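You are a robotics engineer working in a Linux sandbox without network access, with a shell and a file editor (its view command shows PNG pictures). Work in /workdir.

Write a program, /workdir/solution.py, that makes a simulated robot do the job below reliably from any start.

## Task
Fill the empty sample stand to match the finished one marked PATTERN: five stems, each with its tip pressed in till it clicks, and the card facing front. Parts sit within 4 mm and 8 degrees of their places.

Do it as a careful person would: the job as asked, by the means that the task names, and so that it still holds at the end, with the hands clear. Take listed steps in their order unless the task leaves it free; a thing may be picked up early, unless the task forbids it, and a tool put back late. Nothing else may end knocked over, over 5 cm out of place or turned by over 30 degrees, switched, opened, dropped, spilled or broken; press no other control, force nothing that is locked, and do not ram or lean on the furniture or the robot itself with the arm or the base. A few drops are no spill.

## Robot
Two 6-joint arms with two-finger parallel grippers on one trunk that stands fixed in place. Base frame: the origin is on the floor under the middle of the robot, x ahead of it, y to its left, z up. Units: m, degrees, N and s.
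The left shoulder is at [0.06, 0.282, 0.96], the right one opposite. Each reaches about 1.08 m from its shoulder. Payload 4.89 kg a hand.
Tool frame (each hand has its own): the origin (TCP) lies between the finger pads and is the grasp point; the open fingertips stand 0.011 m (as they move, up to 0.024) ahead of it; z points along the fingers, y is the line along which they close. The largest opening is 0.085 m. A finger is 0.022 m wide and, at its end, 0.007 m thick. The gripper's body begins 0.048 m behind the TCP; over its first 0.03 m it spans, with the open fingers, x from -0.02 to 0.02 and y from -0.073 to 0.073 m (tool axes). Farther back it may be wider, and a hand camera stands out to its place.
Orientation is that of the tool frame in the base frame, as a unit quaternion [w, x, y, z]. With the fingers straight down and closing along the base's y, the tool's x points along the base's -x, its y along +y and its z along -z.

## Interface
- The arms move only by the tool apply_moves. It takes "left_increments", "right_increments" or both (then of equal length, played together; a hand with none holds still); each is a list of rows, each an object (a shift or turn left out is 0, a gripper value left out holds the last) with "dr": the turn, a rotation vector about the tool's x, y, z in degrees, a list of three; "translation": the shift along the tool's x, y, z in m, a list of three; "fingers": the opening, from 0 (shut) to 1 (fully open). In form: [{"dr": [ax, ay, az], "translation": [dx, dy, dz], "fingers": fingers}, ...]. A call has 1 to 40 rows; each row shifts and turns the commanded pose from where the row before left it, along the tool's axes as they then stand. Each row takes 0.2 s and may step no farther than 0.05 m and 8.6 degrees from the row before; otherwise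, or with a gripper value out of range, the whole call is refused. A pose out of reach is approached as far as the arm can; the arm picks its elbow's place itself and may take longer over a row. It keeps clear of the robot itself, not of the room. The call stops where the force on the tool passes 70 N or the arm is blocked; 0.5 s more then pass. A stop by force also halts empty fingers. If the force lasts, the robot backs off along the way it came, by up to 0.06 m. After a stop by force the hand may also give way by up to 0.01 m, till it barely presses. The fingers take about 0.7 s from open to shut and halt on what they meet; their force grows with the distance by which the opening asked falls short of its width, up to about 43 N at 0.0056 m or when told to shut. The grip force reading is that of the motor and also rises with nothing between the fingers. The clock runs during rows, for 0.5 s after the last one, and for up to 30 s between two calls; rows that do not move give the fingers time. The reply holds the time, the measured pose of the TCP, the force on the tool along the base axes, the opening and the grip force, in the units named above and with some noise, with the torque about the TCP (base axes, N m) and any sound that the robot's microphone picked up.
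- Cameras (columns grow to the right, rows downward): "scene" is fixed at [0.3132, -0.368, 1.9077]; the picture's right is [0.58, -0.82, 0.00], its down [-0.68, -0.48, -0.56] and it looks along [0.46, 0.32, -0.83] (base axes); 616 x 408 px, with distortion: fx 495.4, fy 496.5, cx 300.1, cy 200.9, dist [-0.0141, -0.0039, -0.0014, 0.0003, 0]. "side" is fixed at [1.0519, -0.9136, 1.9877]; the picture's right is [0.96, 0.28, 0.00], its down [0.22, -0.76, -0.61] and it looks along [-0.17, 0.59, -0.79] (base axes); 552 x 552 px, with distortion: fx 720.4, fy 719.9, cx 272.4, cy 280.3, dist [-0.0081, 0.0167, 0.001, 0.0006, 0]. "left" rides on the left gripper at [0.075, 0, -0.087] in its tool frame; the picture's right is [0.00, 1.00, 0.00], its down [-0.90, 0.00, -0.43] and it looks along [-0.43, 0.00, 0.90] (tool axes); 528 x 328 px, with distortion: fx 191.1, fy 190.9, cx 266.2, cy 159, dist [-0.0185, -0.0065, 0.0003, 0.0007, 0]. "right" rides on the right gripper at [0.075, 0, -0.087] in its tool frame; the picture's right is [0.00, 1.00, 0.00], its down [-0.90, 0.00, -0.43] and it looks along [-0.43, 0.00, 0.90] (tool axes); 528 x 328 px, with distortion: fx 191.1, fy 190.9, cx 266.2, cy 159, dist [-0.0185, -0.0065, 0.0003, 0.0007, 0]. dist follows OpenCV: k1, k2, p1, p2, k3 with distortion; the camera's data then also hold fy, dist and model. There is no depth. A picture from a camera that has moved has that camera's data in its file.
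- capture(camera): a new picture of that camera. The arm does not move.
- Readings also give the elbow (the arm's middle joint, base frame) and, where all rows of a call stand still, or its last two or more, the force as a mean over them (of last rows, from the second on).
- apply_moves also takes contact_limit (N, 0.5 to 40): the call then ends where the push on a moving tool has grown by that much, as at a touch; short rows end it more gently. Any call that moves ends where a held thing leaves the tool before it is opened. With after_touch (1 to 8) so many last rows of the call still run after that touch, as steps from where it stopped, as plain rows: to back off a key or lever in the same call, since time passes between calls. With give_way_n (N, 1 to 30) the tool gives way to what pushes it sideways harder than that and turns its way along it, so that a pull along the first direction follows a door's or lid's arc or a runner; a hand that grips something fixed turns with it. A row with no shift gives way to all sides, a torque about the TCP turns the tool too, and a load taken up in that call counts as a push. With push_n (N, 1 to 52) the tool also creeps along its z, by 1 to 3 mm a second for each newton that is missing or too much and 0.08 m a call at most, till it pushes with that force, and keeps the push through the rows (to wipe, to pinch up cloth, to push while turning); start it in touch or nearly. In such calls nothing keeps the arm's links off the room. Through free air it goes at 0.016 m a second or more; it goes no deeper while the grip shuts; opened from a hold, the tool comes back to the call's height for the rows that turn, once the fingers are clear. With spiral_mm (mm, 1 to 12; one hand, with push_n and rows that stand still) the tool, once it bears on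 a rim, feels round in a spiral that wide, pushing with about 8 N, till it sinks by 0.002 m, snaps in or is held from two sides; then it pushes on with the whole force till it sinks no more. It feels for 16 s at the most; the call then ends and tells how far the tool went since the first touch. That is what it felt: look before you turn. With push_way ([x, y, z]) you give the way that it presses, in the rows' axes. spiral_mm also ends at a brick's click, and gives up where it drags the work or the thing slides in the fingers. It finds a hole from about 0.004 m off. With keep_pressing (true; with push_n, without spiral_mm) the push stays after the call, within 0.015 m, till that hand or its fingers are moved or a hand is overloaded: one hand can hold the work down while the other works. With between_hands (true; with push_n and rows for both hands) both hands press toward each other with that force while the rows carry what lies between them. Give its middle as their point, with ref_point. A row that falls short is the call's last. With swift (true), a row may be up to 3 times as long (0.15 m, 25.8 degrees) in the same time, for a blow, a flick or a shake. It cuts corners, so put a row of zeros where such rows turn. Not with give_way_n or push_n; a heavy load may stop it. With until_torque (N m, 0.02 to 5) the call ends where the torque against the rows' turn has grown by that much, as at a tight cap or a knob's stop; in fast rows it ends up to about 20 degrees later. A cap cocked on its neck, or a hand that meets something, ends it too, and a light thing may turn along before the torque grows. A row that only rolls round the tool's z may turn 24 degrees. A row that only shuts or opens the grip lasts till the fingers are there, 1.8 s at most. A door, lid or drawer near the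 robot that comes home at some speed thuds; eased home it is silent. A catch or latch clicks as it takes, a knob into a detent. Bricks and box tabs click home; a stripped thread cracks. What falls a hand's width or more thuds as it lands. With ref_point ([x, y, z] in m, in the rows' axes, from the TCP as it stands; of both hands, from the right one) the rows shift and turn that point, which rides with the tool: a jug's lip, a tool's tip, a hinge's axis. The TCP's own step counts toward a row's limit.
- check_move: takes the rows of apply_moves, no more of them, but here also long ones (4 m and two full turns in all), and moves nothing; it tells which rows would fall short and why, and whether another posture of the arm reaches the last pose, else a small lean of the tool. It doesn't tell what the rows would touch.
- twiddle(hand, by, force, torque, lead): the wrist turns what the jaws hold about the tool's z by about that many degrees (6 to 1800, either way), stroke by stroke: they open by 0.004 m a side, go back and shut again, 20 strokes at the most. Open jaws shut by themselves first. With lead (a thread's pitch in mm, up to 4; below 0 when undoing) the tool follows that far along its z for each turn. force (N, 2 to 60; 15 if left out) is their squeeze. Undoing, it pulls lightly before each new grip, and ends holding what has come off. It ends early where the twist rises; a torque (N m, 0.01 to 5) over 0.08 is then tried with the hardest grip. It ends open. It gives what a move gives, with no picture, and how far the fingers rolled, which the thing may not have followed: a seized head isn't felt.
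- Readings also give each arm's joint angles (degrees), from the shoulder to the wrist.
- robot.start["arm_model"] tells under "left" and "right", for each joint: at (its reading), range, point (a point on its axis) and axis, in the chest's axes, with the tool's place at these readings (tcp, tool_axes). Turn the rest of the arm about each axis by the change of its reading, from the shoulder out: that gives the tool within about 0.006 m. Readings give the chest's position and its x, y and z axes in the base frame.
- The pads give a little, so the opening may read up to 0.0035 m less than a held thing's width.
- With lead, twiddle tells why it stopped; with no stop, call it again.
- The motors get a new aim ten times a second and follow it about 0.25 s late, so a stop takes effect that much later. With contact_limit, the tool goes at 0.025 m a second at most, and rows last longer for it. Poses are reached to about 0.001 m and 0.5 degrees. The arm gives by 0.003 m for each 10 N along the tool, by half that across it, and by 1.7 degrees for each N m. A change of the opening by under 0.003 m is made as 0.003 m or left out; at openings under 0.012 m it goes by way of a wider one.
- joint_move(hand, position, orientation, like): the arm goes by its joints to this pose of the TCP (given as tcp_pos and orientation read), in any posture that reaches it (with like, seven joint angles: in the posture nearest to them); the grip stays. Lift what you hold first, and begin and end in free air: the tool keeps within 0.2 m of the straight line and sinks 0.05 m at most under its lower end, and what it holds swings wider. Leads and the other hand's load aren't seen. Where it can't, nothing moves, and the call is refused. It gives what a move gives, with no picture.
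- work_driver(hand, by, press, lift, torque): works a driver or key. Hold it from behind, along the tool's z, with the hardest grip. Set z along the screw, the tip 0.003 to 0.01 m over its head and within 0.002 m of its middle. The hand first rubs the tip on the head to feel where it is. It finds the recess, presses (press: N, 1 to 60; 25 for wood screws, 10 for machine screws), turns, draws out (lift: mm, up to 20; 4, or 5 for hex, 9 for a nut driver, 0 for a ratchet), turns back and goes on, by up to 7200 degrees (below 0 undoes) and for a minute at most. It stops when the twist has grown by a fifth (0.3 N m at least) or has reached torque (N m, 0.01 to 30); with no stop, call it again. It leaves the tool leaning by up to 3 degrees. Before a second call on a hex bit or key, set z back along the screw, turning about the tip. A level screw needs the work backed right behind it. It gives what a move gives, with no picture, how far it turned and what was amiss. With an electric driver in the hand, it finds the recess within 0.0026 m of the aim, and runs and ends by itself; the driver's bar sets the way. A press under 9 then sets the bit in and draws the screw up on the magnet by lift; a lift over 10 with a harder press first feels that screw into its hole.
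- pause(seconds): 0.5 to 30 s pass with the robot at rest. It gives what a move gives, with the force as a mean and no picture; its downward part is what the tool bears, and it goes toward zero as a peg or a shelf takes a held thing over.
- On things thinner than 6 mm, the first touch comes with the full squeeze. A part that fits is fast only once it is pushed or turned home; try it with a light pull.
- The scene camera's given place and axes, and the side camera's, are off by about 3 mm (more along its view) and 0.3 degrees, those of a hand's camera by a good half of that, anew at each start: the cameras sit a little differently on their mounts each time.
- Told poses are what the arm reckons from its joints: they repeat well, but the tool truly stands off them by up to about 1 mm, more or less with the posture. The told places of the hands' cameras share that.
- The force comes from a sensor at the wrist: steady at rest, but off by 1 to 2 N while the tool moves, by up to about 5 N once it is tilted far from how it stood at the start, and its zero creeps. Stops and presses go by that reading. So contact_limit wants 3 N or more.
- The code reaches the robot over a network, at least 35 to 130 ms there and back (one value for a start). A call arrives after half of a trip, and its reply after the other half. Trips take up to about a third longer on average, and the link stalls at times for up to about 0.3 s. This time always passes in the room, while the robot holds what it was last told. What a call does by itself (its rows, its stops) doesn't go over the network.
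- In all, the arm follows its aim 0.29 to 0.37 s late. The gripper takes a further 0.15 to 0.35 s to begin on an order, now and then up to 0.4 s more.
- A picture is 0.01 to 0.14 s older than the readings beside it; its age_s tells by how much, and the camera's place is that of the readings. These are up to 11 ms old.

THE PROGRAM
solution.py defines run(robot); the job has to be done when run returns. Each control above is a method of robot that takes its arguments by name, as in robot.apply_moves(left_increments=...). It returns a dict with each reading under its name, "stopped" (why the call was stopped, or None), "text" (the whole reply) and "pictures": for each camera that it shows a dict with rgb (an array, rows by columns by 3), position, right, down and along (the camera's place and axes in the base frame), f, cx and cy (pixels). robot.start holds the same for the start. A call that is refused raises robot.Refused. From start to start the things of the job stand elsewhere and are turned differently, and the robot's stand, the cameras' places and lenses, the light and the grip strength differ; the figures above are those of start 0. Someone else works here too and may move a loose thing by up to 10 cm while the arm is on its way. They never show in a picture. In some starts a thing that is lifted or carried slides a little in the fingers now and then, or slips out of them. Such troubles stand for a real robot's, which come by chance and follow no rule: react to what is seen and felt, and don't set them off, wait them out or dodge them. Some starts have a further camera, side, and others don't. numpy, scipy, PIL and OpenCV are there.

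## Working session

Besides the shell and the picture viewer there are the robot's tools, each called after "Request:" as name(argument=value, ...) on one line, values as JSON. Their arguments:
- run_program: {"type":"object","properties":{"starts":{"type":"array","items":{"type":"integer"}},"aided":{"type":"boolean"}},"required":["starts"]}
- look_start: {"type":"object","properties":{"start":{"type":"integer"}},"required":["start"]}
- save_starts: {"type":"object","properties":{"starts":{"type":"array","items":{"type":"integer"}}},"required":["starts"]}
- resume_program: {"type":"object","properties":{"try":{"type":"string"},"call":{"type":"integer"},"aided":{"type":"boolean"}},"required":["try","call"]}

Start 0 reads:
time_s: 0.0
left_tcp_pos: [0.6244, 0.285, 1.0073]
left_orientation: [0.0, 0.0, 1.0, 0.0]
left_ft_force: [0.0, 0.0, 0.0]
left_wrist_torque: [0.0, 0.0, 0.0]
left_opening: 0.0852
left_gripper_force: 0.1
left_joint angles: [0.0, 12.6, 0.0, 96.0, 108.7, 90.0, 0.1]
left_elbow: [0.1531, 0.4129, 1.3751]
right_tcp_pos: [0.5261, -0.2754, 1.1005]
right_orientation: [-0.001, 0.0, 1.0, 0.0]
right_ft_force: [0.0, 0.0, 0.0]
right_wrist_torque: [0.0, 0.0, 0.0]
right_opening: 0.0852
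right_gripper_force: 0.0
right_joint angles: [1.3, -2.7, 0.0, 98.8, 96.1, 90.0, 1.3]
right_elbow: [0.0399, -0.413, 1.3849]
chest position: [-0.0, -0.0, 0.96]
chest axes: [[1.0, -0.0002, 0.0], [0.0002, 1.0, 0.0], [0.0, 0.0, 1.0]]
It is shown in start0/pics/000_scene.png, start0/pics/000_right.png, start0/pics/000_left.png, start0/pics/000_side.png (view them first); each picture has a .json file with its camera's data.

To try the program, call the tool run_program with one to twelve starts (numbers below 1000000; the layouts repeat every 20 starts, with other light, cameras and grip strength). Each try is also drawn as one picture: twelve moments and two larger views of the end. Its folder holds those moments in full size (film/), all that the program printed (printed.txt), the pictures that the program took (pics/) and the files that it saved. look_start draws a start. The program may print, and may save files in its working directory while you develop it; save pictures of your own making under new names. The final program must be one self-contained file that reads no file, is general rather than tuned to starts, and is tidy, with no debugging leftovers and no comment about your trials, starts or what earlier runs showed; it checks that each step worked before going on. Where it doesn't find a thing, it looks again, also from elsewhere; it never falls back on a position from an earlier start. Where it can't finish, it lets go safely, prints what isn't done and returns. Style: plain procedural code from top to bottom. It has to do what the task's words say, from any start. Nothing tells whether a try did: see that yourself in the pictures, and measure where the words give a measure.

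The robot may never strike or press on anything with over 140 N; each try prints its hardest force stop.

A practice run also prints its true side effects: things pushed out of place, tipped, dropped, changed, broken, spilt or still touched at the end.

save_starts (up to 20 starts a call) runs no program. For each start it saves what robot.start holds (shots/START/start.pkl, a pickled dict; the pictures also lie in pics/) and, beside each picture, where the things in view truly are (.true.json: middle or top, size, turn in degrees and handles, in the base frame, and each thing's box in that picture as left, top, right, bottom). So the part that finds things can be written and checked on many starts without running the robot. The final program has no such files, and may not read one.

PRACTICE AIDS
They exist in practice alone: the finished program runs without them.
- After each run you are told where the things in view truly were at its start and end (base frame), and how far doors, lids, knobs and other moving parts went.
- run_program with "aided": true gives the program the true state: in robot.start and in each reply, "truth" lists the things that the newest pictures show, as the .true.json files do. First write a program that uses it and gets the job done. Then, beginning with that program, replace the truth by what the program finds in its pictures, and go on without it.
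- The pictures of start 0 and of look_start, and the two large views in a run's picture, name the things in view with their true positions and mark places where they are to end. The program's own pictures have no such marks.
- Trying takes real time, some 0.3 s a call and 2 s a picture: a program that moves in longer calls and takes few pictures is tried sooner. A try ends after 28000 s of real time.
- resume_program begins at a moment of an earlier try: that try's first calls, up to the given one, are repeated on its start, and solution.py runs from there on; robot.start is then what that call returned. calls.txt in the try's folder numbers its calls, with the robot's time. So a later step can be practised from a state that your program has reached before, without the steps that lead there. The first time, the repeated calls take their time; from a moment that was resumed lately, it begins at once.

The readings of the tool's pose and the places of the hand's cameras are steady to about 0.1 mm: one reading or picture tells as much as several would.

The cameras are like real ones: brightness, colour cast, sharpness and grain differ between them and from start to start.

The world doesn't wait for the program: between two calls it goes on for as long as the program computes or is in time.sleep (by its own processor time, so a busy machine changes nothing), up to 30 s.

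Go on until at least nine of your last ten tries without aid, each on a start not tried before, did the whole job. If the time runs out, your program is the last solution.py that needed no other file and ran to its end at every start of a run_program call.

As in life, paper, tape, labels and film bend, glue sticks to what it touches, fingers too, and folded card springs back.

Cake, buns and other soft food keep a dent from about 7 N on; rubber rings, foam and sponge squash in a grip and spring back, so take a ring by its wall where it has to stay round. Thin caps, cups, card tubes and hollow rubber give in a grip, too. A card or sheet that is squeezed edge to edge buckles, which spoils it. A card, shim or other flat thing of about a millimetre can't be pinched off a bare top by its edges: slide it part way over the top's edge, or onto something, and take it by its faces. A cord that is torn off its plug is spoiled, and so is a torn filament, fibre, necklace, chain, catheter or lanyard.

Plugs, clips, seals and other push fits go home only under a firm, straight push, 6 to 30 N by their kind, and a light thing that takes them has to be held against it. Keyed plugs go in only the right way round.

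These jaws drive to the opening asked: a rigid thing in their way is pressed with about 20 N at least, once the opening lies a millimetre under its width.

```bash
cd /workdir; ls -laR . | head -50; cat start0/pics/*.json; nproc; free -g; python3 -c "import sys; print(sys.version)"; pip list 2>/dev/null
```

```text
.:
total 16
drwxr-xr-x  4 agent agent 4096 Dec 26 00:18 .
drwxr-xr-x 22 root  root  4096 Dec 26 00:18 ..
drwxr-xr-x  2 agent agent 4096 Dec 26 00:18 pics
drwxr-xr-x  3 agent agent 4096 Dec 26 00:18 start0

./pics:
total 8
drwxr-xr-x 2 agent agent 4096 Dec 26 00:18 .
drwxr-xr-x 4 agent agent 4096 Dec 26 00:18 ..

./start0:
total 12
drwxr-xr-x 3 agent agent 4096 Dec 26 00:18 .
drwxr-xr-x 4 agent agent 4096 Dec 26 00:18 ..
drwxr-xr-x 2 agent agent 4096 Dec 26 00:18 pics

./start0/pics:
total 1408
drwxr-xr-x 2 agent agent   4096 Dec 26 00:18 .
drwxr-xr-x 3 agent agent   4096 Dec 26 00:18 ..
-rw-r--r-- 1 agent agent    276 Jan  1  1970 000_left.json
-rw-r--r-- 1 agent agent 260002 Jan  1  1970 000_left.png
-rw-r--r-- 1 agent agent    275 Jan  1  1970 000_right.json
-rw-r--r-- 1 agent agent 214664 Jan  1  1970 000_right.png
-rw-r--r-- 1 agent agent    276 Jan  1  1970 000_scene.json
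-rw-r--r-- 1 agent agent 420995 Jan  1  1970 000_scene.png
-rw-r--r-- 1 agent agent    272 Jan  1  1970 000_side.json
-rw-r--r-- 1 agent agent 514240 Jan  1  1970 000_side.png
{"position": [0.5486, 0.2852, 1.0945], "right": [0.0019, 1.0, -0.0012], "down": [0.9022, -0.0013, 0.4313], "along": [0.4313, -0.0018, -0.9022], "f": 191.1, "cx": 266.2, "cy": 159.0, "fy": 190.9, "dist": [-0.0185, -0.0065, 0.0003, 0.0007, 0], "model": "radial", "age_s": 0.047}{"position": [0.451, -0.2758, 1.189], "right": [0.0018, 1.0, -0.0009], "down": [0.9031, -0.0012, 0.4295], "along": [0.4295, -0.0015, -0.9031], "f": 191.1, "cx": 266.2, "cy": 159.0, "fy": 190.9, "dist": [-0.0185, -0.0065, 0.0003, 0.0007, 0], "model": "radial", "age_s": 0.046}{"position": [0.3132, -0.368, 1.9077], "right": [0.5766, -0.817, 0.0], "down": [-0.6786, -0.4789, -0.5569], "along": [0.455, 0.3211, -0.8305], "f": 495.4, "cx": 300.1, "cy": 200.9, "fy": 496.5, "dist": [-0.0141, -0.0039, -0.0014, 0.0003, 0], "model": "radial", "age_s": 0.081}{"position": [1.0519, -0.9136, 1.9877], "right": [0.9603, 0.279, 0.0], "down": [0.2211, -0.7609, -0.61], "along": [-0.1702, 0.5858, -0.7924], "f": 720.4, "cx": 272.4, "cy": 280.3, "fy": 719.9, "dist": [-0.0081, 0.0167, 0.001, 0.0006, 0], "model": "radial", "age_s": 0.122}2
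               total        used        free      shared  buff/cache   available
Mem:               3           0           3           0           0           3
Swap:              0           0           0
3.13.15 (main, Aug  5 2026, 12:25:43) [GCC 15.3.0]
```

View /workdir/start0/pics/000_scene.png

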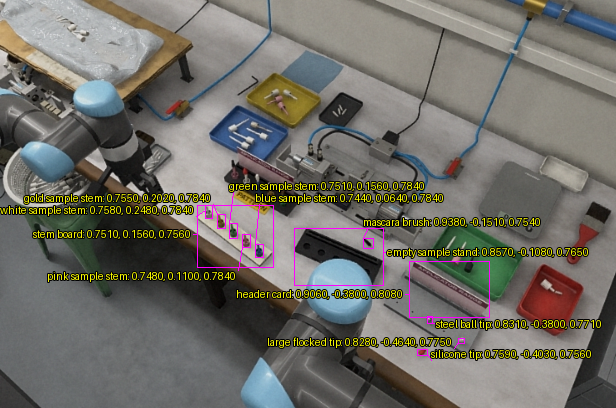

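View /workdir/start0/pics/000_right.png

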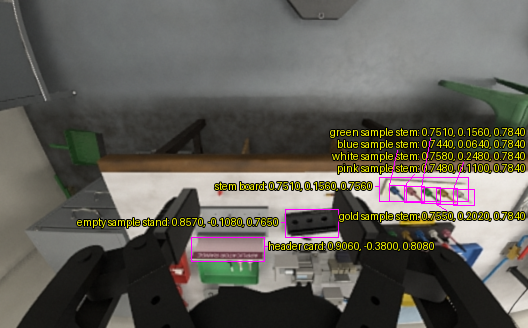

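View /workdir/start0/pics/000_left.png

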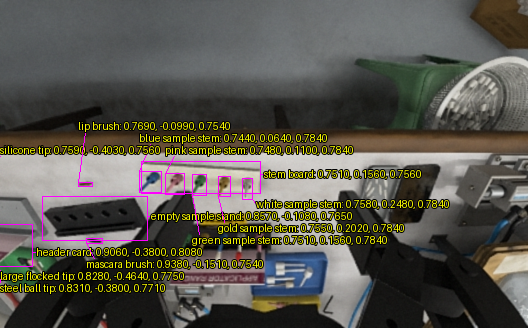

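View /workdir/start0/pics/000_side.png

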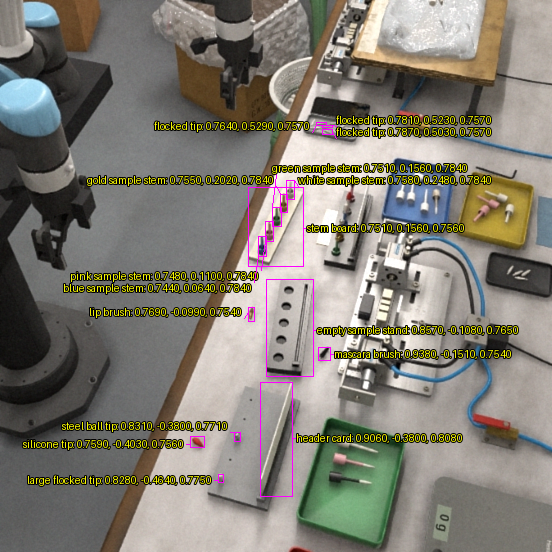

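Request:
save_starts(starts=[0,1,2,3,4,5,6,7,8,9,10,11,12,13,14,15,16,17,18,19])

```text
shots/0: start.pkl, pics/000_scene.true.json, pics/000_right.true.json, pics/000_left.true.json, pics/000_side.true.json
shots/1: start.pkl, pics/000_scene.true.json, pics/000_right.true.json, pics/000_left.true.json, pics/000_side.true.json
shots/2: start.pkl, pics/000_scene.true.json, pics/000_right.true.json, pics/000_left.true.json, pics/000_side.true.json
shots/3: start.pkl, pics/000_scene.true.json, pics/000_right.true.json, pics/000_left.true.json, pics/000_side.true.json
shots/4: start.pkl, pics/000_scene.true.json, pics/000_right.true.json, pics/000_left.true.json, pics/000_side.true.json
shots/5: start.pkl, pics/000_scene.true.json, pics/000_right.true.json, pics/000_left.true.json, pics/000_side.true.json
shots/6: start.pkl, pics/000_scene.true.json, pics/000_right.true.json, pics/000_left.true.json, pics/000_side.true.json
shots/7: start.pkl, pics/000_scene.true.json, pics/000_right.true.json, pics/000_left.true.json, pics/000_side.true.json
shots/8: start.pkl, pics/000_scene.true.json, pics/000_right.true.json, pics/000_left.true.json, pics/000_side.true.json
shots/9: start.pkl, pics/000_scene.true.json, pics/000_right.true.json, pics/000_left.true.json, pics/000_side.true.json
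shots/10: start.pkl, pics/000_scene.true.json, pics/000_right.true.json, pics/000_left.true.json, pics/000_side.true.json
shots/11: start.pkl, pics/000_scene.true.json, pics/000_right.true.json, pics/000_left.true.json, pics/000_side.true.json
shots/12: start.pkl, pics/000_scene.true.json, pics/000_right.true.json, pics/000_left.true.json, pics/000_side.true.json
shots/13: start.pkl, pics/000_scene.true.json, pics/000_right.true.json, pics/000_left.true.json, pics/000_side.true.json
shots/14: start.pkl, pics/000_scene.true.json, pics/000_right.true.json, pics/000_left.true.json, pics/000_side.true.json
shots/15: start.pkl, pics/000_scene.true.json, pics/000_right.true.json, pics/000_left.true.json, pics/000_side.true.json
shots/16: start.pkl, pics/000_scene.true.json, pics/000_right.true.json, pics/000_left.true.json, pics/000_side.true.json
shots/17: start.pkl, pics/000_scene.true.json, pics/000_right.true.json, pics/000_left.true.json, pics/000_side.true.json
shots/18: start.pkl, pics/000_scene.true.json, pics/000_right.true.json, pics/000_left.true.json, pics/000_side.true.json
shots/19: start.pkl, pics/000_scene.true.json, pics/000_right.true.json, pics/000_left.true.json, pics/000_side.true.json
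```

```bash
cd /workdir; mkdir -p v; cat > /workdir/dump.py <<'E'
import json,pickle,glob
import numpy as np
for s in range(20):
    st=pickle.load(open(f'shots/{s}/start.pkl','rb'))
    th={}
    for f in glob.glob(f'shots/{s}/pics/*.true.json'):
        for x in json.load(open(f))['things']:
            th[(x['name'],tuple(x['centre']))]=x
    print('== start',s,list(st['pictures']),st['left_tcp_pos'],st['right_tcp_pos'],st['chest position'],'scene',st['pictures']['scene']['position'],st['pictures']['scene']['f'],'hand f',st['pictures']['left']['f'],st['pictures']['left']['rgb'].shape)
    for k in sorted(th):
        x=th[k]
        print('   %-20s'%x['name'],x['centre'],x['size'],x['yaw'],x['tilt'],x['foot_top_z'])
E
python3 dump.py | head -120
```

```text
== start 0 ['scene', 'right', 'left', 'side'] [0.6244, 0.285, 1.0073] [0.5261, -0.2754, 1.1005] [-0.0, -0.0, 0.96] scene [ 0.3132 -0.368   1.9077] 495.4 hand f 191.1 (328, 528, 3)
   blue sample stem     [0.744, 0.064, 0.784] [0.018, 0.018, 0.054] -94.0 0 [0.757, 0.811]
   empty sample stand   [0.857, -0.108, 0.765] [0.22, 0.07, 0.031] -82.0 0 [0.75, 0.781]
   flocked tip          [0.764, 0.529, 0.757] [0.006, 0.005, 0.028] -67.0 90 [0.753, 0.76]
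   flocked tip          [0.781, 0.523, 0.757] [0.006, 0.005, 0.028] -70.0 90 [0.753, 0.76]
   flocked tip          [0.787, 0.503, 0.757] [0.006, 0.005, 0.028] -111.0 90 [0.753, 0.76]
   gold sample stem     [0.755, 0.202, 0.784] [0.018, 0.018, 0.054] -94.0 0 [0.757, 0.811]
   green sample stem    [0.751, 0.156, 0.784] [0.018, 0.018, 0.054] -94.0 0 [0.757, 0.811]
   header card          [0.906, -0.38, 0.808] [0.19, 0.002, 0.088] -90.0 0 [0.764, 0.852]
   large flocked tip    [0.828, -0.464, 0.775] [0.01, 0.01, 0.032] 117.0 4 [0.758, 0.792]
   lip brush            [0.769, -0.099, 0.754] [0.009, 0.009, 0.036] -172.0 87 [0.747, 0.761]
   mascara brush        [0.938, -0.151, 0.754] [0.011, 0.011, 0.036] 152.0 94 [0.746, 0.763]
   pink sample stem     [0.748, 0.11, 0.784] [0.018, 0.018, 0.054] -94.0 0 [0.757, 0.811]
   silicone tip         [0.759, -0.403, 0.756] [0.012, 0.012, 0.031] -20.0 104 [0.746, 0.765]
   steel ball tip       [0.831, -0.38, 0.771] [0.012, 0.012, 0.026] -90.0 0 [0.758, 0.784]
   stem board           [0.751, 0.156, 0.756] [0.23, 0.05, 0.012] -94.0 0 [0.75, 0.762]
   white sample stem    [0.758, 0.248, 0.784] [0.018, 0.018, 0.054] -94.0 0 [0.757, 0.811]
== start 1 ['scene', 'right', 'left', 'side'] [0.5647, 0.3129, 1.0561] [0.6811, -0.2843, 1.0514] [0.0, -0.0, 0.96] scene [ 0.9251 -0.6415  1.7742] 383.7 hand f 191.1 (328, 528, 3)
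   blue sample stem     [0.765, 0.131, 0.784] [0.018, 0.018, 0.054] -83.0 0 [0.757, 0.811]
   empty sample stand   [0.9, -0.026, 0.765] [0.22, 0.07, 0.031] -91.0 0 [0.75, 0.781]
   gold sample stem     [0.748, 0.269, 0.784] [0.018, 0.018, 0.054] -83.0 0 [0.757, 0.811]
   green sample stem    [0.754, 0.223, 0.784] [0.018, 0.018, 0.054] -83.0 0 [0.757, 0.811]
   header card          [0.907, -0.28, 0.808] [0.19, 0.002, 0.088] -91.0 0 [0.764, 0.852]
   large flocked tip    [0.832, -0.321, 0.774] [0.01, 0.01, 0.032] -91.0 0 [0.758, 0.79]
   lip brush            [0.813, -0.127, 0.754] [0.009, 0.009, 0.036] -156.0 87 [0.747, 0.761]
   mascara brush        [0.945, -0.347, 0.754] [0.011, 0.011, 0.036] -42.0 94 [0.746, 0.763]
   pink sample stem     [0.76, 0.177, 0.784] [0.018, 0.018, 0.054] -83.0 0 [0.757, 0.811]
   silicone tip         [0.835, -0.456, 0.756] [0.012, 0.012, 0.031] -117.0 104 [0.746, 0.765]
   steel ball tip       [0.832, -0.279, 0.771] [0.012, 0.012, 0.026] -91.0 0 [0.758, 0.784]
   stem board           [0.754, 0.223, 0.756] [0.23, 0.05, 0.012] -83.0 0 [0.75, 0.762]
   tip board            [0.867, -0.28, 0.765] [0.22, 0.11, 0.03] -91.0 0 [0.75, 0.78]
   white sample stem    [0.742, 0.315, 0.784] [0.018, 0.018, 0.054] -83.0 0 [0.757, 0.811]
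== start 2 ['scene', 'right', 'left', 'side'] [0.5248, 0.1973, 1.091] [0.5213, -0.2056, 1.088] [0.0, -0.0001, 0.96] scene [-0.0156 -1.117   1.3411] 554.6 hand f 191.1 (328, 528, 3)
   blue sample stem     [0.554, 0.126, 0.784] [0.018, 0.018, 0.054] -88.0 0 [0.757, 0.811]
   empty sample stand   [0.699, -0.033, 0.765] [0.22, 0.07, 0.031] -85.0 0 [0.75, 0.781]
   gold sample stem     [0.549, 0.264, 0.784] [0.018, 0.018, 0.054] -88.0 0 [0.757, 0.811]
   green sample stem    [0.551, 0.218, 0.784] [0.018, 0.018, 0.054] -88.0 0 [0.757, 0.811]
   header card          [0.706, -0.28, 0.808] [0.19, 0.002, 0.088] -90.0 0 [0.764, 0.852]
   large flocked tip    [0.631, -0.322, 0.774] [0.01, 0.01, 0.032] -90.0 0 [0.758, 0.79]
   lip brush            [0.686, -0.463, 0.754] [0.009, 0.009, 0.036] -78.0 87 [0.747, 0.761]
   mascara brush        [0.517, -0.076, 0.754] [0.011, 0.011, 0.036] -149.0 94 [0.746, 0.763]
   pattern stand        [0.69, 0.247, 0.803] [0.22, 0.1, 0.107] -90.0 0 [0.75, 0.857]
   pink sample stem     [0.553, 0.172, 0.784] [0.018, 0.018, 0.054] -88.0 0 [0.757, 0.811]Traceback (most recent call last):
  File "/workdir/dump.py", line 12, in <module>
    print('   %-20s'%x['name'],x['centre'],x['size'],x['yaw'],x['tilt'],x['foot_top_z'])
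                                           ~^^^^^^^^
KeyError: 'size'
```

```bash
cd /workdir; python3 -c "
import cv2
im=cv2.imread('shots/0/pics/000_scene.png')[130:400,180:560]
cv2.imwrite('v/a.png',cv2.resize(im,None,fx=4,fy=4,interpolation=cv2.INTER_CUBIC))
im=cv2.imread('shots/0/pics/000_side.png')[150:520,170:420]
cv2.imwrite('v/b.png',cv2.resize(im,None,fx=4,fy=4,interpolation=cv2.INTER_CUBIC))
"
```

```text
(no output)
```

View /workdir/v/a.png

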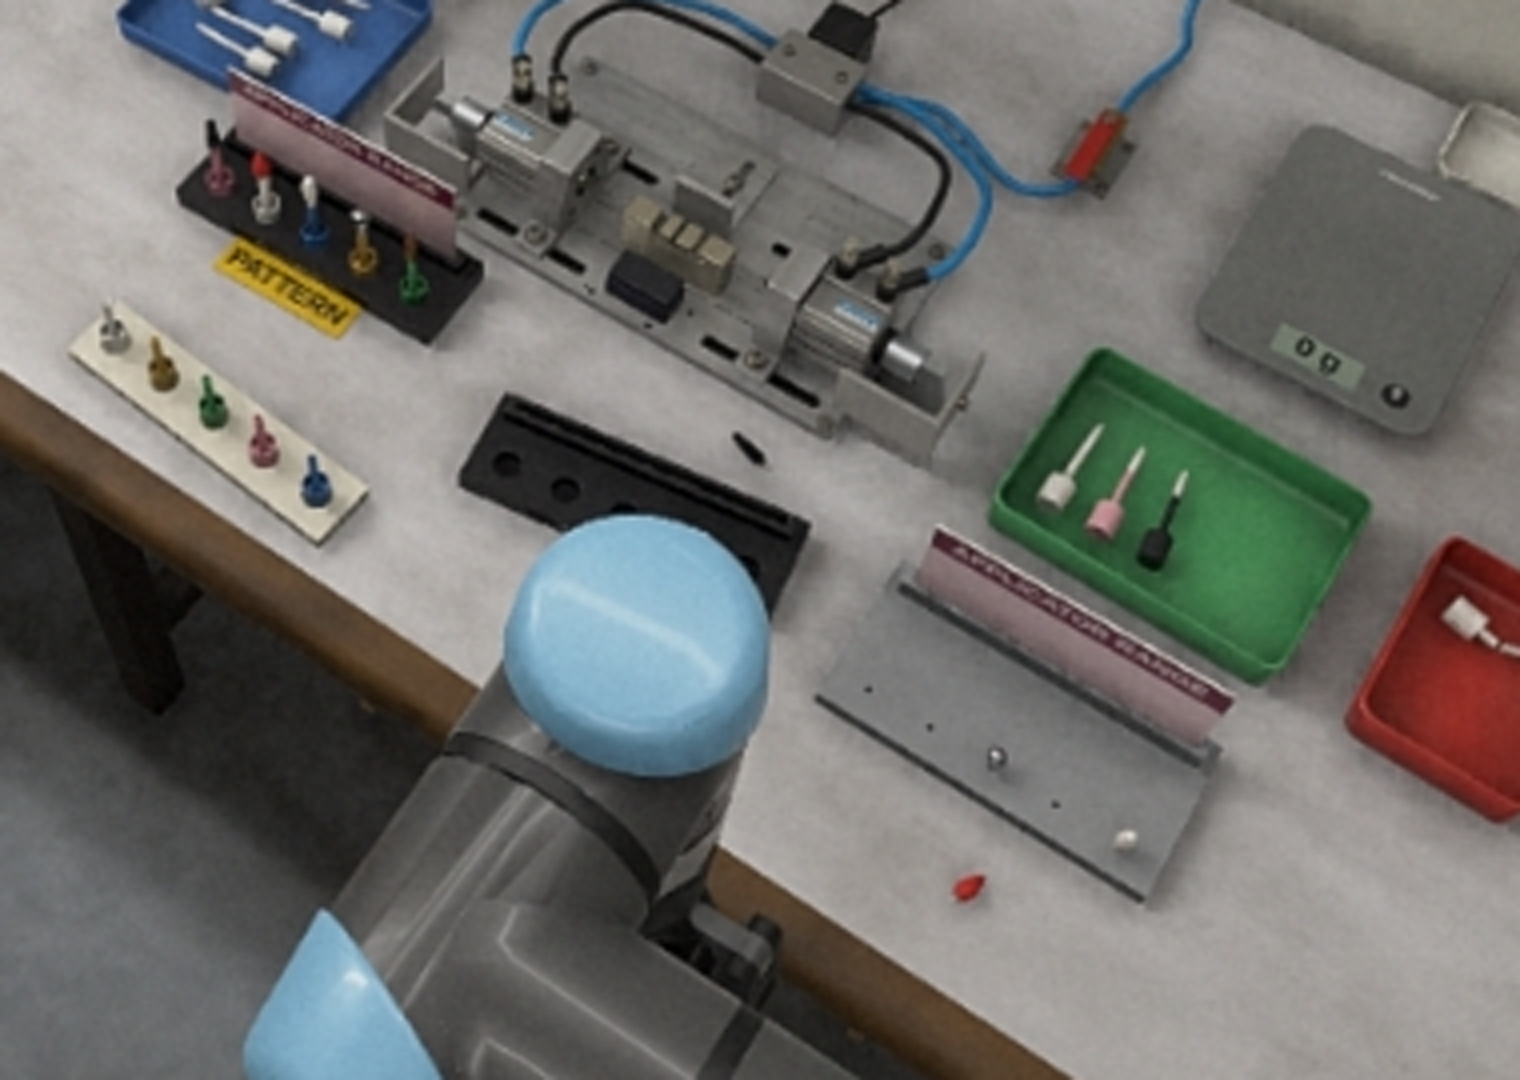

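View /workdir/v/b.png

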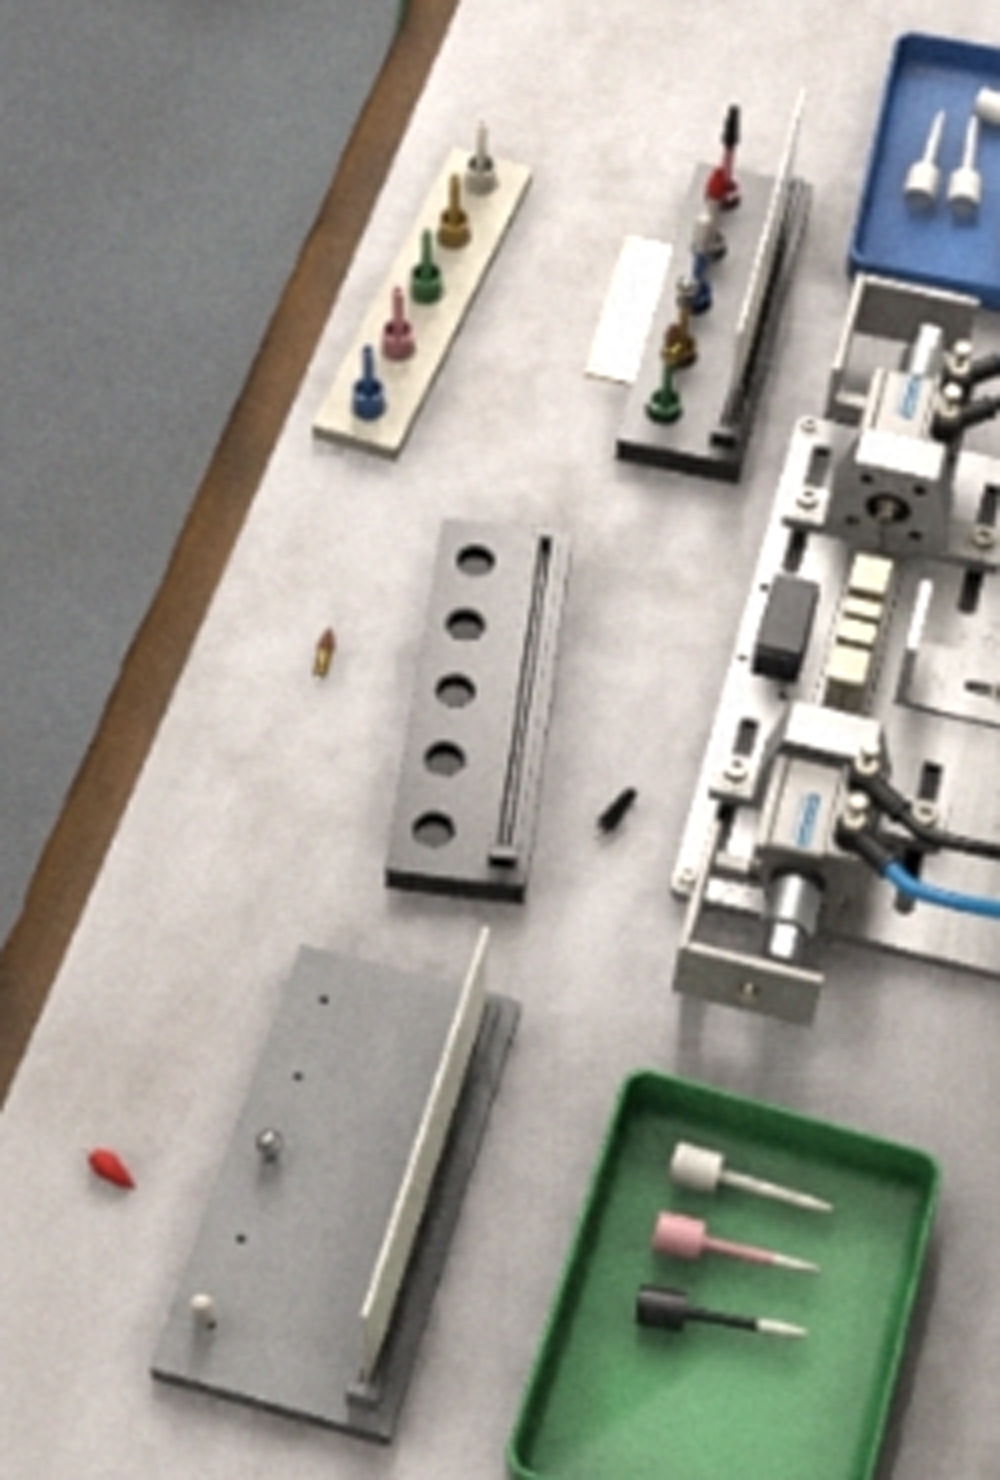

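```bash
cd /workdir; cat > /workdir/dump.py <<'E'
import json,pickle,glob
import numpy as np
for s in range(20):
    st=pickle.load(open(f'shots/{s}/start.pkl','rb'))
    th={}
    for f in glob.glob(f'shots/{s}/pics/*.true.json'):
        for x in json.load(open(f))['things']:
            th[(x['name'],tuple(x.get('centre',[])))]=x
    print('== start',s,'side' in st['pictures'],'scene',st['pictures']['scene']['position'],st['pictures']['scene']['f'],st['pictures']['scene']['rgb'].shape,'hand f',st['pictures']['left']['f'],st['pictures']['right']['f'])
    stems=sorted([(x['centre'][1],x['name'][:2]) for x in th.values() if 'sample stem' in x['name']])
    print('   stems',[n for _,n in stems])
    for k in sorted(th):
        x=th[k]
        if 'sample stem' in x['name'] or x['name']=='flocked tip': continue
        if 'size' not in x: print('   ',x); continue
        print('   %-10s'%x['name'][:10],*x['centre'],int(x['yaw']),x['tilt'],end=' |')
    print()
E
python3 dump.py
```

```text
== start 0 True scene [ 0.3132 -0.368   1.9077] 495.4 (408, 616, 3) hand f 191.1 191.1
   stems ['bl', 'pi', 'gr', 'go', 'wh']
   empty samp 0.857 -0.108 0.765 -82 0 |   header car 0.906 -0.38 0.808 -90 0 |   large floc 0.828 -0.464 0.775 117 4 |   lip brush  0.769 -0.099 0.754 -172 87 |   mascara br 0.938 -0.151 0.754 152 94 |   silicone t 0.759 -0.403 0.756 -20 104 |   steel ball 0.831 -0.38 0.771 -90 0 |   stem board 0.751 0.156 0.756 -94 0 |
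== start 1 True scene [ 0.9251 -0.6415  1.7742] 383.7 (408, 616, 3) hand f 191.1 191.1
   stems ['bl', 'pi', 'gr', 'go', 'wh']
   empty samp 0.9 -0.026 0.765 -91 0 |   header car 0.907 -0.28 0.808 -91 0 |   large floc 0.832 -0.321 0.774 -91 0 |   lip brush  0.813 -0.127 0.754 -156 87 |   mascara br 0.945 -0.347 0.754 -42 94 |   silicone t 0.835 -0.456 0.756 -117 104 |   steel ball 0.832 -0.279 0.771 -91 0 |   stem board 0.754 0.223 0.756 -83 0 |   tip board  0.867 -0.28 0.765 -91 0 |
== start 2 True scene [-0.0156 -1.117   1.3411] 554.6 (408, 616, 3) hand f 191.1 191.1
   stems ['bl', 'pi', 'gr', 'go', 'wh']
   empty samp 0.699 -0.033 0.765 -85 0 |   header car 0.706 -0.28 0.808 -90 0 |   large floc 0.631 -0.322 0.774 -90 0 |   lip brush  0.686 -0.463 0.754 -78 87 |   mascara br 0.517 -0.076 0.754 -149 94 |   pattern st 0.69 0.247 0.803 -90 0 |    {'name': 'right press trigger', 'centre': [0.798, 0.073, 0.785], 'moves': 'slides', 'axis': [0.0, 0.0, -1.0], 'now': -0.0, 'shut_open': [0.0, 0.003], 'box': [210, 210, 229, 217]}
   silicone t 0.631 -0.364 0.773 -90 0 |   steel ball 0.631 -0.28 0.771 -90 0 |   stem board 0.551 0.218 0.756 -88 0 |   tip board  0.666 -0.28 0.765 -90 0 |
== start 3 True scene [ 0.0675 -0.4252  1.6905] 467.5 (408, 616, 3) hand f 191.1 191.1
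   stems ['bl', 'pi', 'gr', 'go', 'wh']
   empty samp 0.78 0.044 0.765 -89 0 |   header car 0.803 -0.208 0.808 -86 0 |   large floc 0.732 -0.255 0.774 -86 0 |   lip brush  0.688 0.146 0.754 -85 87 |   mascara br 0.673 -0.395 0.754 -170 94 |   silicone t 0.598 -0.371 0.756 -123 104 |   stem board 0.677 0.293 0.756 -93 0 |   tip board  0.764 -0.211 0.765 -86 0 |
== start 4 True scene [-0.0783 -0.6666  1.8726] 554.6 (408, 616, 3) hand f 191.1 191.1
   stems ['bl', 'pi', 'gr', 'go', 'wh']
   empty samp 0.876 0.028 0.765 -93 0 |   header car 0.906 -0.23 0.808 -90 0 |   large floc 0.831 -0.272 0.774 -90 0 |   lip brush  0.723 -0.122 0.754 -159 87 |   pattern st 0.9 0.31 0.803 -93 0 |   silicone t 0.836 -0.441 0.756 -50 104 |   steel ball 0.831 -0.23 0.771 -90 0 |   stem board 0.772 0.297 0.756 -91 0 |   tip board  0.866 -0.23 0.765 -90 0 |
== start 5 True scene [-0.0036 -0.701   2.0345] 554.6 (408, 616, 3) hand f 191.1 191.1
   stems ['bl', 'pi', 'gr', 'go', 'wh']
   empty samp 0.866 -0.124 0.765 -86 0 |   finished w 1.047 -0.364 0.763 92 90 |   finished w 1.047 -0.331 0.763 88 90 |   header car 0.906 -0.38 0.808 -90 0 |   large floc 0.831 -0.422 0.774 -90 0 |   lip brush  0.722 -0.32 0.754 119 87 |   mascara br 0.922 -0.56 0.754 -98 94 |   silicone t 0.714 -0.433 0.756 129 104 |   steel ball 0.831 -0.38 0.771 -90 0 |   stem board 0.752 0.112 0.756 -76 0 |   tip board  0.866 -0.38 0.765 -90 0 |
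== start 6 True scene [ 0.0382 -0.2055  1.6525] 554.6 (408, 616, 3) hand f 191.1 191.1
   stems ['bl', 'pi', 'gr', 'go', 'wh']
   empty samp 0.862 0.038 0.765 -97 0 |   header car 0.906 -0.23 0.808 -90 0 |   large floc 0.831 -0.272 0.774 -90 0 |   lip brush  0.749 -0.139 0.754 114 87 |   mascara br 0.749 -0.29 0.754 -149 94 |   pattern st 0.895 0.337 0.803 -99 0 |   silicone t 0.831 -0.314 0.773 -90 0 |   steel ball 0.831 -0.23 0.771 -90 0 |   stem board 0.781 0.295 0.756 -90 0 |   tip board  0.866 -0.23 0.765 -90 0 |
== start 7 True scene [-0.1463 -0.8961  2.3115] 554.6 (408, 616, 3) hand f 191.1 191.1
   stems ['bl', 'pi', 'gr', 'go', 'wh']
   applicator 0.809 0.536 0.763 179 90 |   empty samp 0.662 0.104 0.765 -90 0 |   header car 0.706 -0.18 0.808 -90 0 |   large floc 0.631 -0.222 0.774 -90 0 |   lip brush  0.571 -0.291 0.754 -88 87 |   mascara br 0.607 -0.06 0.754 154 94 |   pattern st 0.688 0.367 0.803 -81 0 |   silicone t 0.706 -0.372 0.756 -125 104 |   steel ball 0.631 -0.18 0.771 -90 0 |   stem board 0.565 0.342 0.756 -90 0 |   tip board  0.666 -0.18 0.765 -90 0 |
== start 8 True scene [ 0.9216 -0.4077  1.8391] 349.7 (408, 616, 3) hand f 191.1 191.1
   stems ['bl', 'pi', 'gr', 'go', 'wh']
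   empty samp 0.855 0.007 0.765 -85 0 |   header car 0.854 -0.232 0.808 -89 0 |   large floc 0.78 -0.276 0.774 -89 0 |   lip brush  0.89 -0.178 0.754 -118 87 |   mascara br 0.743 -0.296 0.754 -157 94 |   pattern st 0.838 0.284 0.803 -99 0 |   silicone t 0.781 -0.318 0.773 -89 0 |   steel ball 0.779 -0.234 0.771 -89 0 |   stem board 0.717 0.289 0.756 -91 0 |   tip board  0.814 -0.233 0.765 -89 0 |
== start 9 True scene [-0.0674 -0.2162  1.8149] 480.7 (408, 616, 3) hand f 191.1 191.1
   stems ['bl', 'pi', 'gr', 'go', 'wh']
   empty samp 0.763 -0.012 0.765 -83 0 |   header car 0.806 -0.28 0.808 -90 0 |   large floc 0.668 -0.385 0.755 -144 91 |   lip brush  0.653 -0.317 0.754 -146 87 |   mascara br 0.655 0.011 0.754 132 94 |   pattern st 0.787 0.283 0.803 -95 0 |   silicone t 0.694 -0.44 0.756 35 104 |   steel ball 0.731 -0.28 0.771 -90 0 |   stem board 0.657 0.24 0.756 -79 0 |   tip board  0.766 -0.28 0.765 -90 0 |
== start 10 True scene [-0.1404  1.1472  1.6657] 554.6 (408, 616, 3) hand f 191.1 191.1
   stems ['bl', 'pi', 'gr', 'go', 'wh']
   applicator 0.859 0.386 0.763 179 90 |   empty samp 0.699 -0.056 0.765 -87 0 |   header car 0.757 -0.348 0.808 -86 0 |   large floc 0.685 -0.395 0.774 -86 0 |   lip brush  0.769 -0.197 0.754 -176 87 |   mascara br 0.776 -0.121 0.754 -123 94 |   pattern st 0.739 0.226 0.803 -83 0 |   silicone t 0.709 -0.483 0.756 -6 103 |   steel ball 0.682 -0.354 0.771 -86 0 |   stem board 0.615 0.192 0.756 -88 0 |   tip board  0.717 -0.351 0.765 -86 0 |
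== start 11 True scene [1.1629 0.0087 2.1973] 423.5 (408, 616, 3) hand f 191.1 191.1
   stems ['bl', 'pi', 'gr', 'go', 'wh']
   empty samp 0.884 0.022 0.765 -76 0 |   header car 0.899 -0.241 0.808 -87 0 |   large floc 0.826 -0.287 0.774 -87 0 |   lip brush  0.754 -0.04 0.754 -114 87 |   mascara br 0.879 -0.45 0.754 -137 94 |   pattern st 0.903 0.331 0.803 -85 0 |   silicone t 0.828 -0.329 0.773 -87 0 |   steel ball 0.824 -0.245 0.771 -87 0 |   stem board 0.751 0.3 0.756 -78 0 |
== start 12 True scene [ 1.1325 -0.4307  1.8554] 444.0 (408, 616, 3) hand f 191.1 191.1
   stems ['bl', 'pi', 'gr', 'go', 'wh']
   empty samp 0.768 -0.098 0.765 -97 0 |   finished w 0.947 -0.314 0.763 92 90 |   finished w 0.947 -0.281 0.763 88 90 |   header car 0.801 -0.341 0.808 -83 0 |   large floc 0.732 -0.392 0.774 -83 0 |   lip brush  0.671 -0.101 0.754 -127 87 |   mascara br 0.704 0.073 0.754 113 94 |   silicone t 0.737 -0.434 0.773 -83 0 |   steel ball 0.727 -0.35 0.771 -83 0 |   stem board 0.659 0.214 0.756 -113 0 |   tip board  0.761 -0.346 0.765 -83 0 |
== start 13 True scene [ 0.9868 -0.5104  1.9563] 379.2 (408, 616, 3) hand f 191.1 191.1
   stems ['bl', 'pi', 'gr', 'go', 'wh']
   applicator 0.909 0.336 0.763 179 90 |   applicator 0.933 0.338 0.763 -176 90 |   empty samp 0.803 -0.083 0.765 -79 0 |   header car 0.806 -0.38 0.808 -90 0 |   large floc 0.731 -0.422 0.774 -90 0 |   lip brush  0.698 -0.523 0.754 -40 87 |   mascara br 0.609 -0.273 0.754 154 94 |   pattern st 0.793 0.171 0.803 -99 0 |   silicone t 0.646 -0.533 0.756 -129 104 |   steel ball 0.731 -0.38 0.771 -90 0 |   stem board 0.67 0.142 0.756 -93 0 |
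== start 14 True scene [ 1.0786 -0.5139  1.7481] 391.0 (408, 616, 3) hand f 191.1 191.1
   stems ['bl', 'pi', 'gr', 'go', 'wh']
   empty samp 0.849 0.088 0.765 -78 0 |   header car 0.854 -0.173 0.808 -99 0 |   large floc 0.773 -0.202 0.774 -99 0 |   lip brush  0.861 -0.343 0.754 -120 87 |   mascara br 0.694 -0.131 0.754 120 94 |   silicone t 0.692 -0.326 0.756 -19 104 |   steel ball 0.78 -0.161 0.771 -99 0 |   stem board 0.731 0.345 0.756 -90 0 |   tip board  0.814 -0.167 0.765 -99 0 |   tip tray   0.745 0.719 0.757 0 0 |
== start 15 True scene [ 0.9976 -0.7233  1.6467] 443.0 (408, 616, 3) hand f 191.1 191.1
   stems ['bl', 'pi', 'gr', 'go', 'wh']
   applicator 0.809 0.386 0.763 179 90 |   applicator 0.833 0.388 0.763 -176 90 |   empty samp 0.683 -0.082 0.765 -100 0 |   header car 0.706 -0.33 0.808 -90 0 |   large floc 0.631 -0.372 0.774 -90 0 |   lip brush  0.569 -0.349 0.754 -154 87 |   mascara br 0.509 -0.166 0.754 164 94 |   pattern st 0.673 0.184 0.803 -90 0 |   silicone t 0.584 -0.5 0.756 88 104 |   steel ball 0.631 -0.33 0.771 -90 0 |   stem board 0.581 0.195 0.756 -90 0 |
== start 16 True scene [ 1.1572 -0.3709  1.9668] 457.8 (408, 616, 3) hand f 191.1 191.1
   stems ['bl', 'pi', 'gr', 'go', 'wh']
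   empty samp 0.798 -0.066 0.765 -72 0 |   header car 0.856 -0.33 0.808 -90 0 |   large floc 0.781 -0.372 0.774 -90 0 |   lip brush  0.693 -0.142 0.754 88 87 |   mascara br 0.667 -0.291 0.754 169 94 |   pattern st 0.84 0.19 0.803 -84 0 |   silicone t 0.718 -0.471 0.756 75 104 |   steel ball 0.781 -0.33 0.771 -90 0 |   stem board 0.705 0.187 0.756 -74 0 |   tip board  0.816 -0.33 0.765 -90 0 |
== start 17 True scene [ 0.6395 -0.7324  2.0729] 432.8 (408, 616, 3) hand f 191.1 191.1
   stems ['bl', 'pi', 'gr', 'go', 'wh']
   empty samp 0.849 0.047 0.765 -77 0 |   header car 0.853 -0.234 0.808 -87 0 |   large floc 0.78 -0.28 0.774 -87 0 |   lip brush  0.697 -0.227 0.754 -151 87 |   mascara br 0.724 0.086 0.754 -144 94 |   pattern st 0.854 0.334 0.803 -87 0 |   silicone t 0.799 -0.361 0.756 -86 88 |   steel ball 0.778 -0.238 0.771 -87 0 |   stem board 0.718 0.298 0.756 -88 0 |   tip board  0.813 -0.236 0.765 -87 0 |
== start 18 True scene [ 1.2257 -0.4535  1.8555] 453.0 (408, 616, 3) hand f 191.1 191.1
   stems ['bl', 'pi', 'gr', 'go', 'wh']
   empty samp 0.853 -0.114 0.765 -103 0 |   header car 0.902 -0.37 0.808 -90 0 |   large floc 0.827 -0.413 0.774 -90 0 |   lip brush  0.765 -0.086 0.754 -28 87 |   mascara br 0.948 -0.347 0.754 167 94 |   pattern st 0.885 0.176 0.803 -85 0 |   silicone t 0.778 -0.442 0.756 -90 104 |   steel ball 0.827 -0.371 0.771 -90 0 |   stem board 0.764 0.144 0.756 -92 0 |   tip board  0.862 -0.37 0.765 -90 0 |
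== start 19 True scene [ 0.9846 -0.4219  1.8888] 382.9 (408, 616, 3) hand f 191.1 191.1
   stems ['bl', 'pi', 'gr', 'go', 'wh']
   applicator 0.909 0.386 0.763 179 90 |   applicator 0.933 0.388 0.763 -176 90 |   empty samp 0.791 -0.074 0.765 -96 0 |   header car 0.798 -0.325 0.808 -92 0 |   large floc 0.722 -0.365 0.774 -92 0 |   lip brush  0.844 -0.238 0.754 -6 87 |   mascara br 0.662 -0.251 0.754 -143 94 |   pattern st 0.803 0.216 0.803 -84 0 |   silicone t 0.72 -0.407 0.773 -92 0 |   steel ball 0.723 -0.323 0.771 -92 0 |   stem board 0.657 0.175 0.756 -79 0 |
```

```bash
cd /workdir; cat > lib0.py <<'E'
import json,pickle,glob
import numpy as np, cv2
def load(s):
    st=pickle.load(open(f'shots/{s}/start.pkl','rb'))
    th={}
    for f in glob.glob(f'shots/{s}/pics/*.true.json'):
        for x in json.load(open(f))['things']:
            th[x['name']]=x
    return st,th
def project(pic,P):
    P=np.asarray(P,float)-np.asarray(pic['position'])
    z=P@np.asarray(pic['along']); x=P@np.asarray(pic['right'])/z; y=P@np.asarray(pic['down'])/z
    k1,k2,p1,p2,k3=pic['dist']; r2=x*x+y*y
    g=1+k1*r2+k2*r2*r2+k3*r2**3
    xd=x*g+2*p1*x*y+p2*(r2+2*x*x); yd=y*g+p1*(r2+2*y*y)+2*p2*x*y
    return np.stack([pic['f']*xd+pic['cx'],pic['fy']*yd+pic['cy']],-1)
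def ortho(pic,x0,x1,y0,y1,z,res):
    xs=np.arange(x1,x0,-res); ys=np.arange(y1,y0,-res)
    X,Y=np.meshgrid(xs,ys,indexing='ij')
    uv=project(pic,np.stack([X,Y,np.full_like(X,z)],-1)).astype(np.float32)
    return cv2.remap(pic['rgb'],uv[...,0],uv[...,1],cv2.INTER_CUBIC)
E
python3 -c "
from lib0 import *
for k in range(4):
    ims=[]
    for s in range(5*k,5*k+5):
        st,th=load(s)
        x=th['empty sample stand']['centre'][0]
        row=[ortho(st['pictures'][c],x-0.25,x+0.2,-0.65,0.55,0.75,0.0014) for c in ['scene','side']]
        r=np.hstack(row); cv2.putText(r,str(s),(5,20),0,0.8,(255,255,0),2)
        ims.append(r[:320])
    cv2.imwrite(f'v/o{k}.png',np.vstack(ims)[...,::-1])
"
```

```text
(no output)
```

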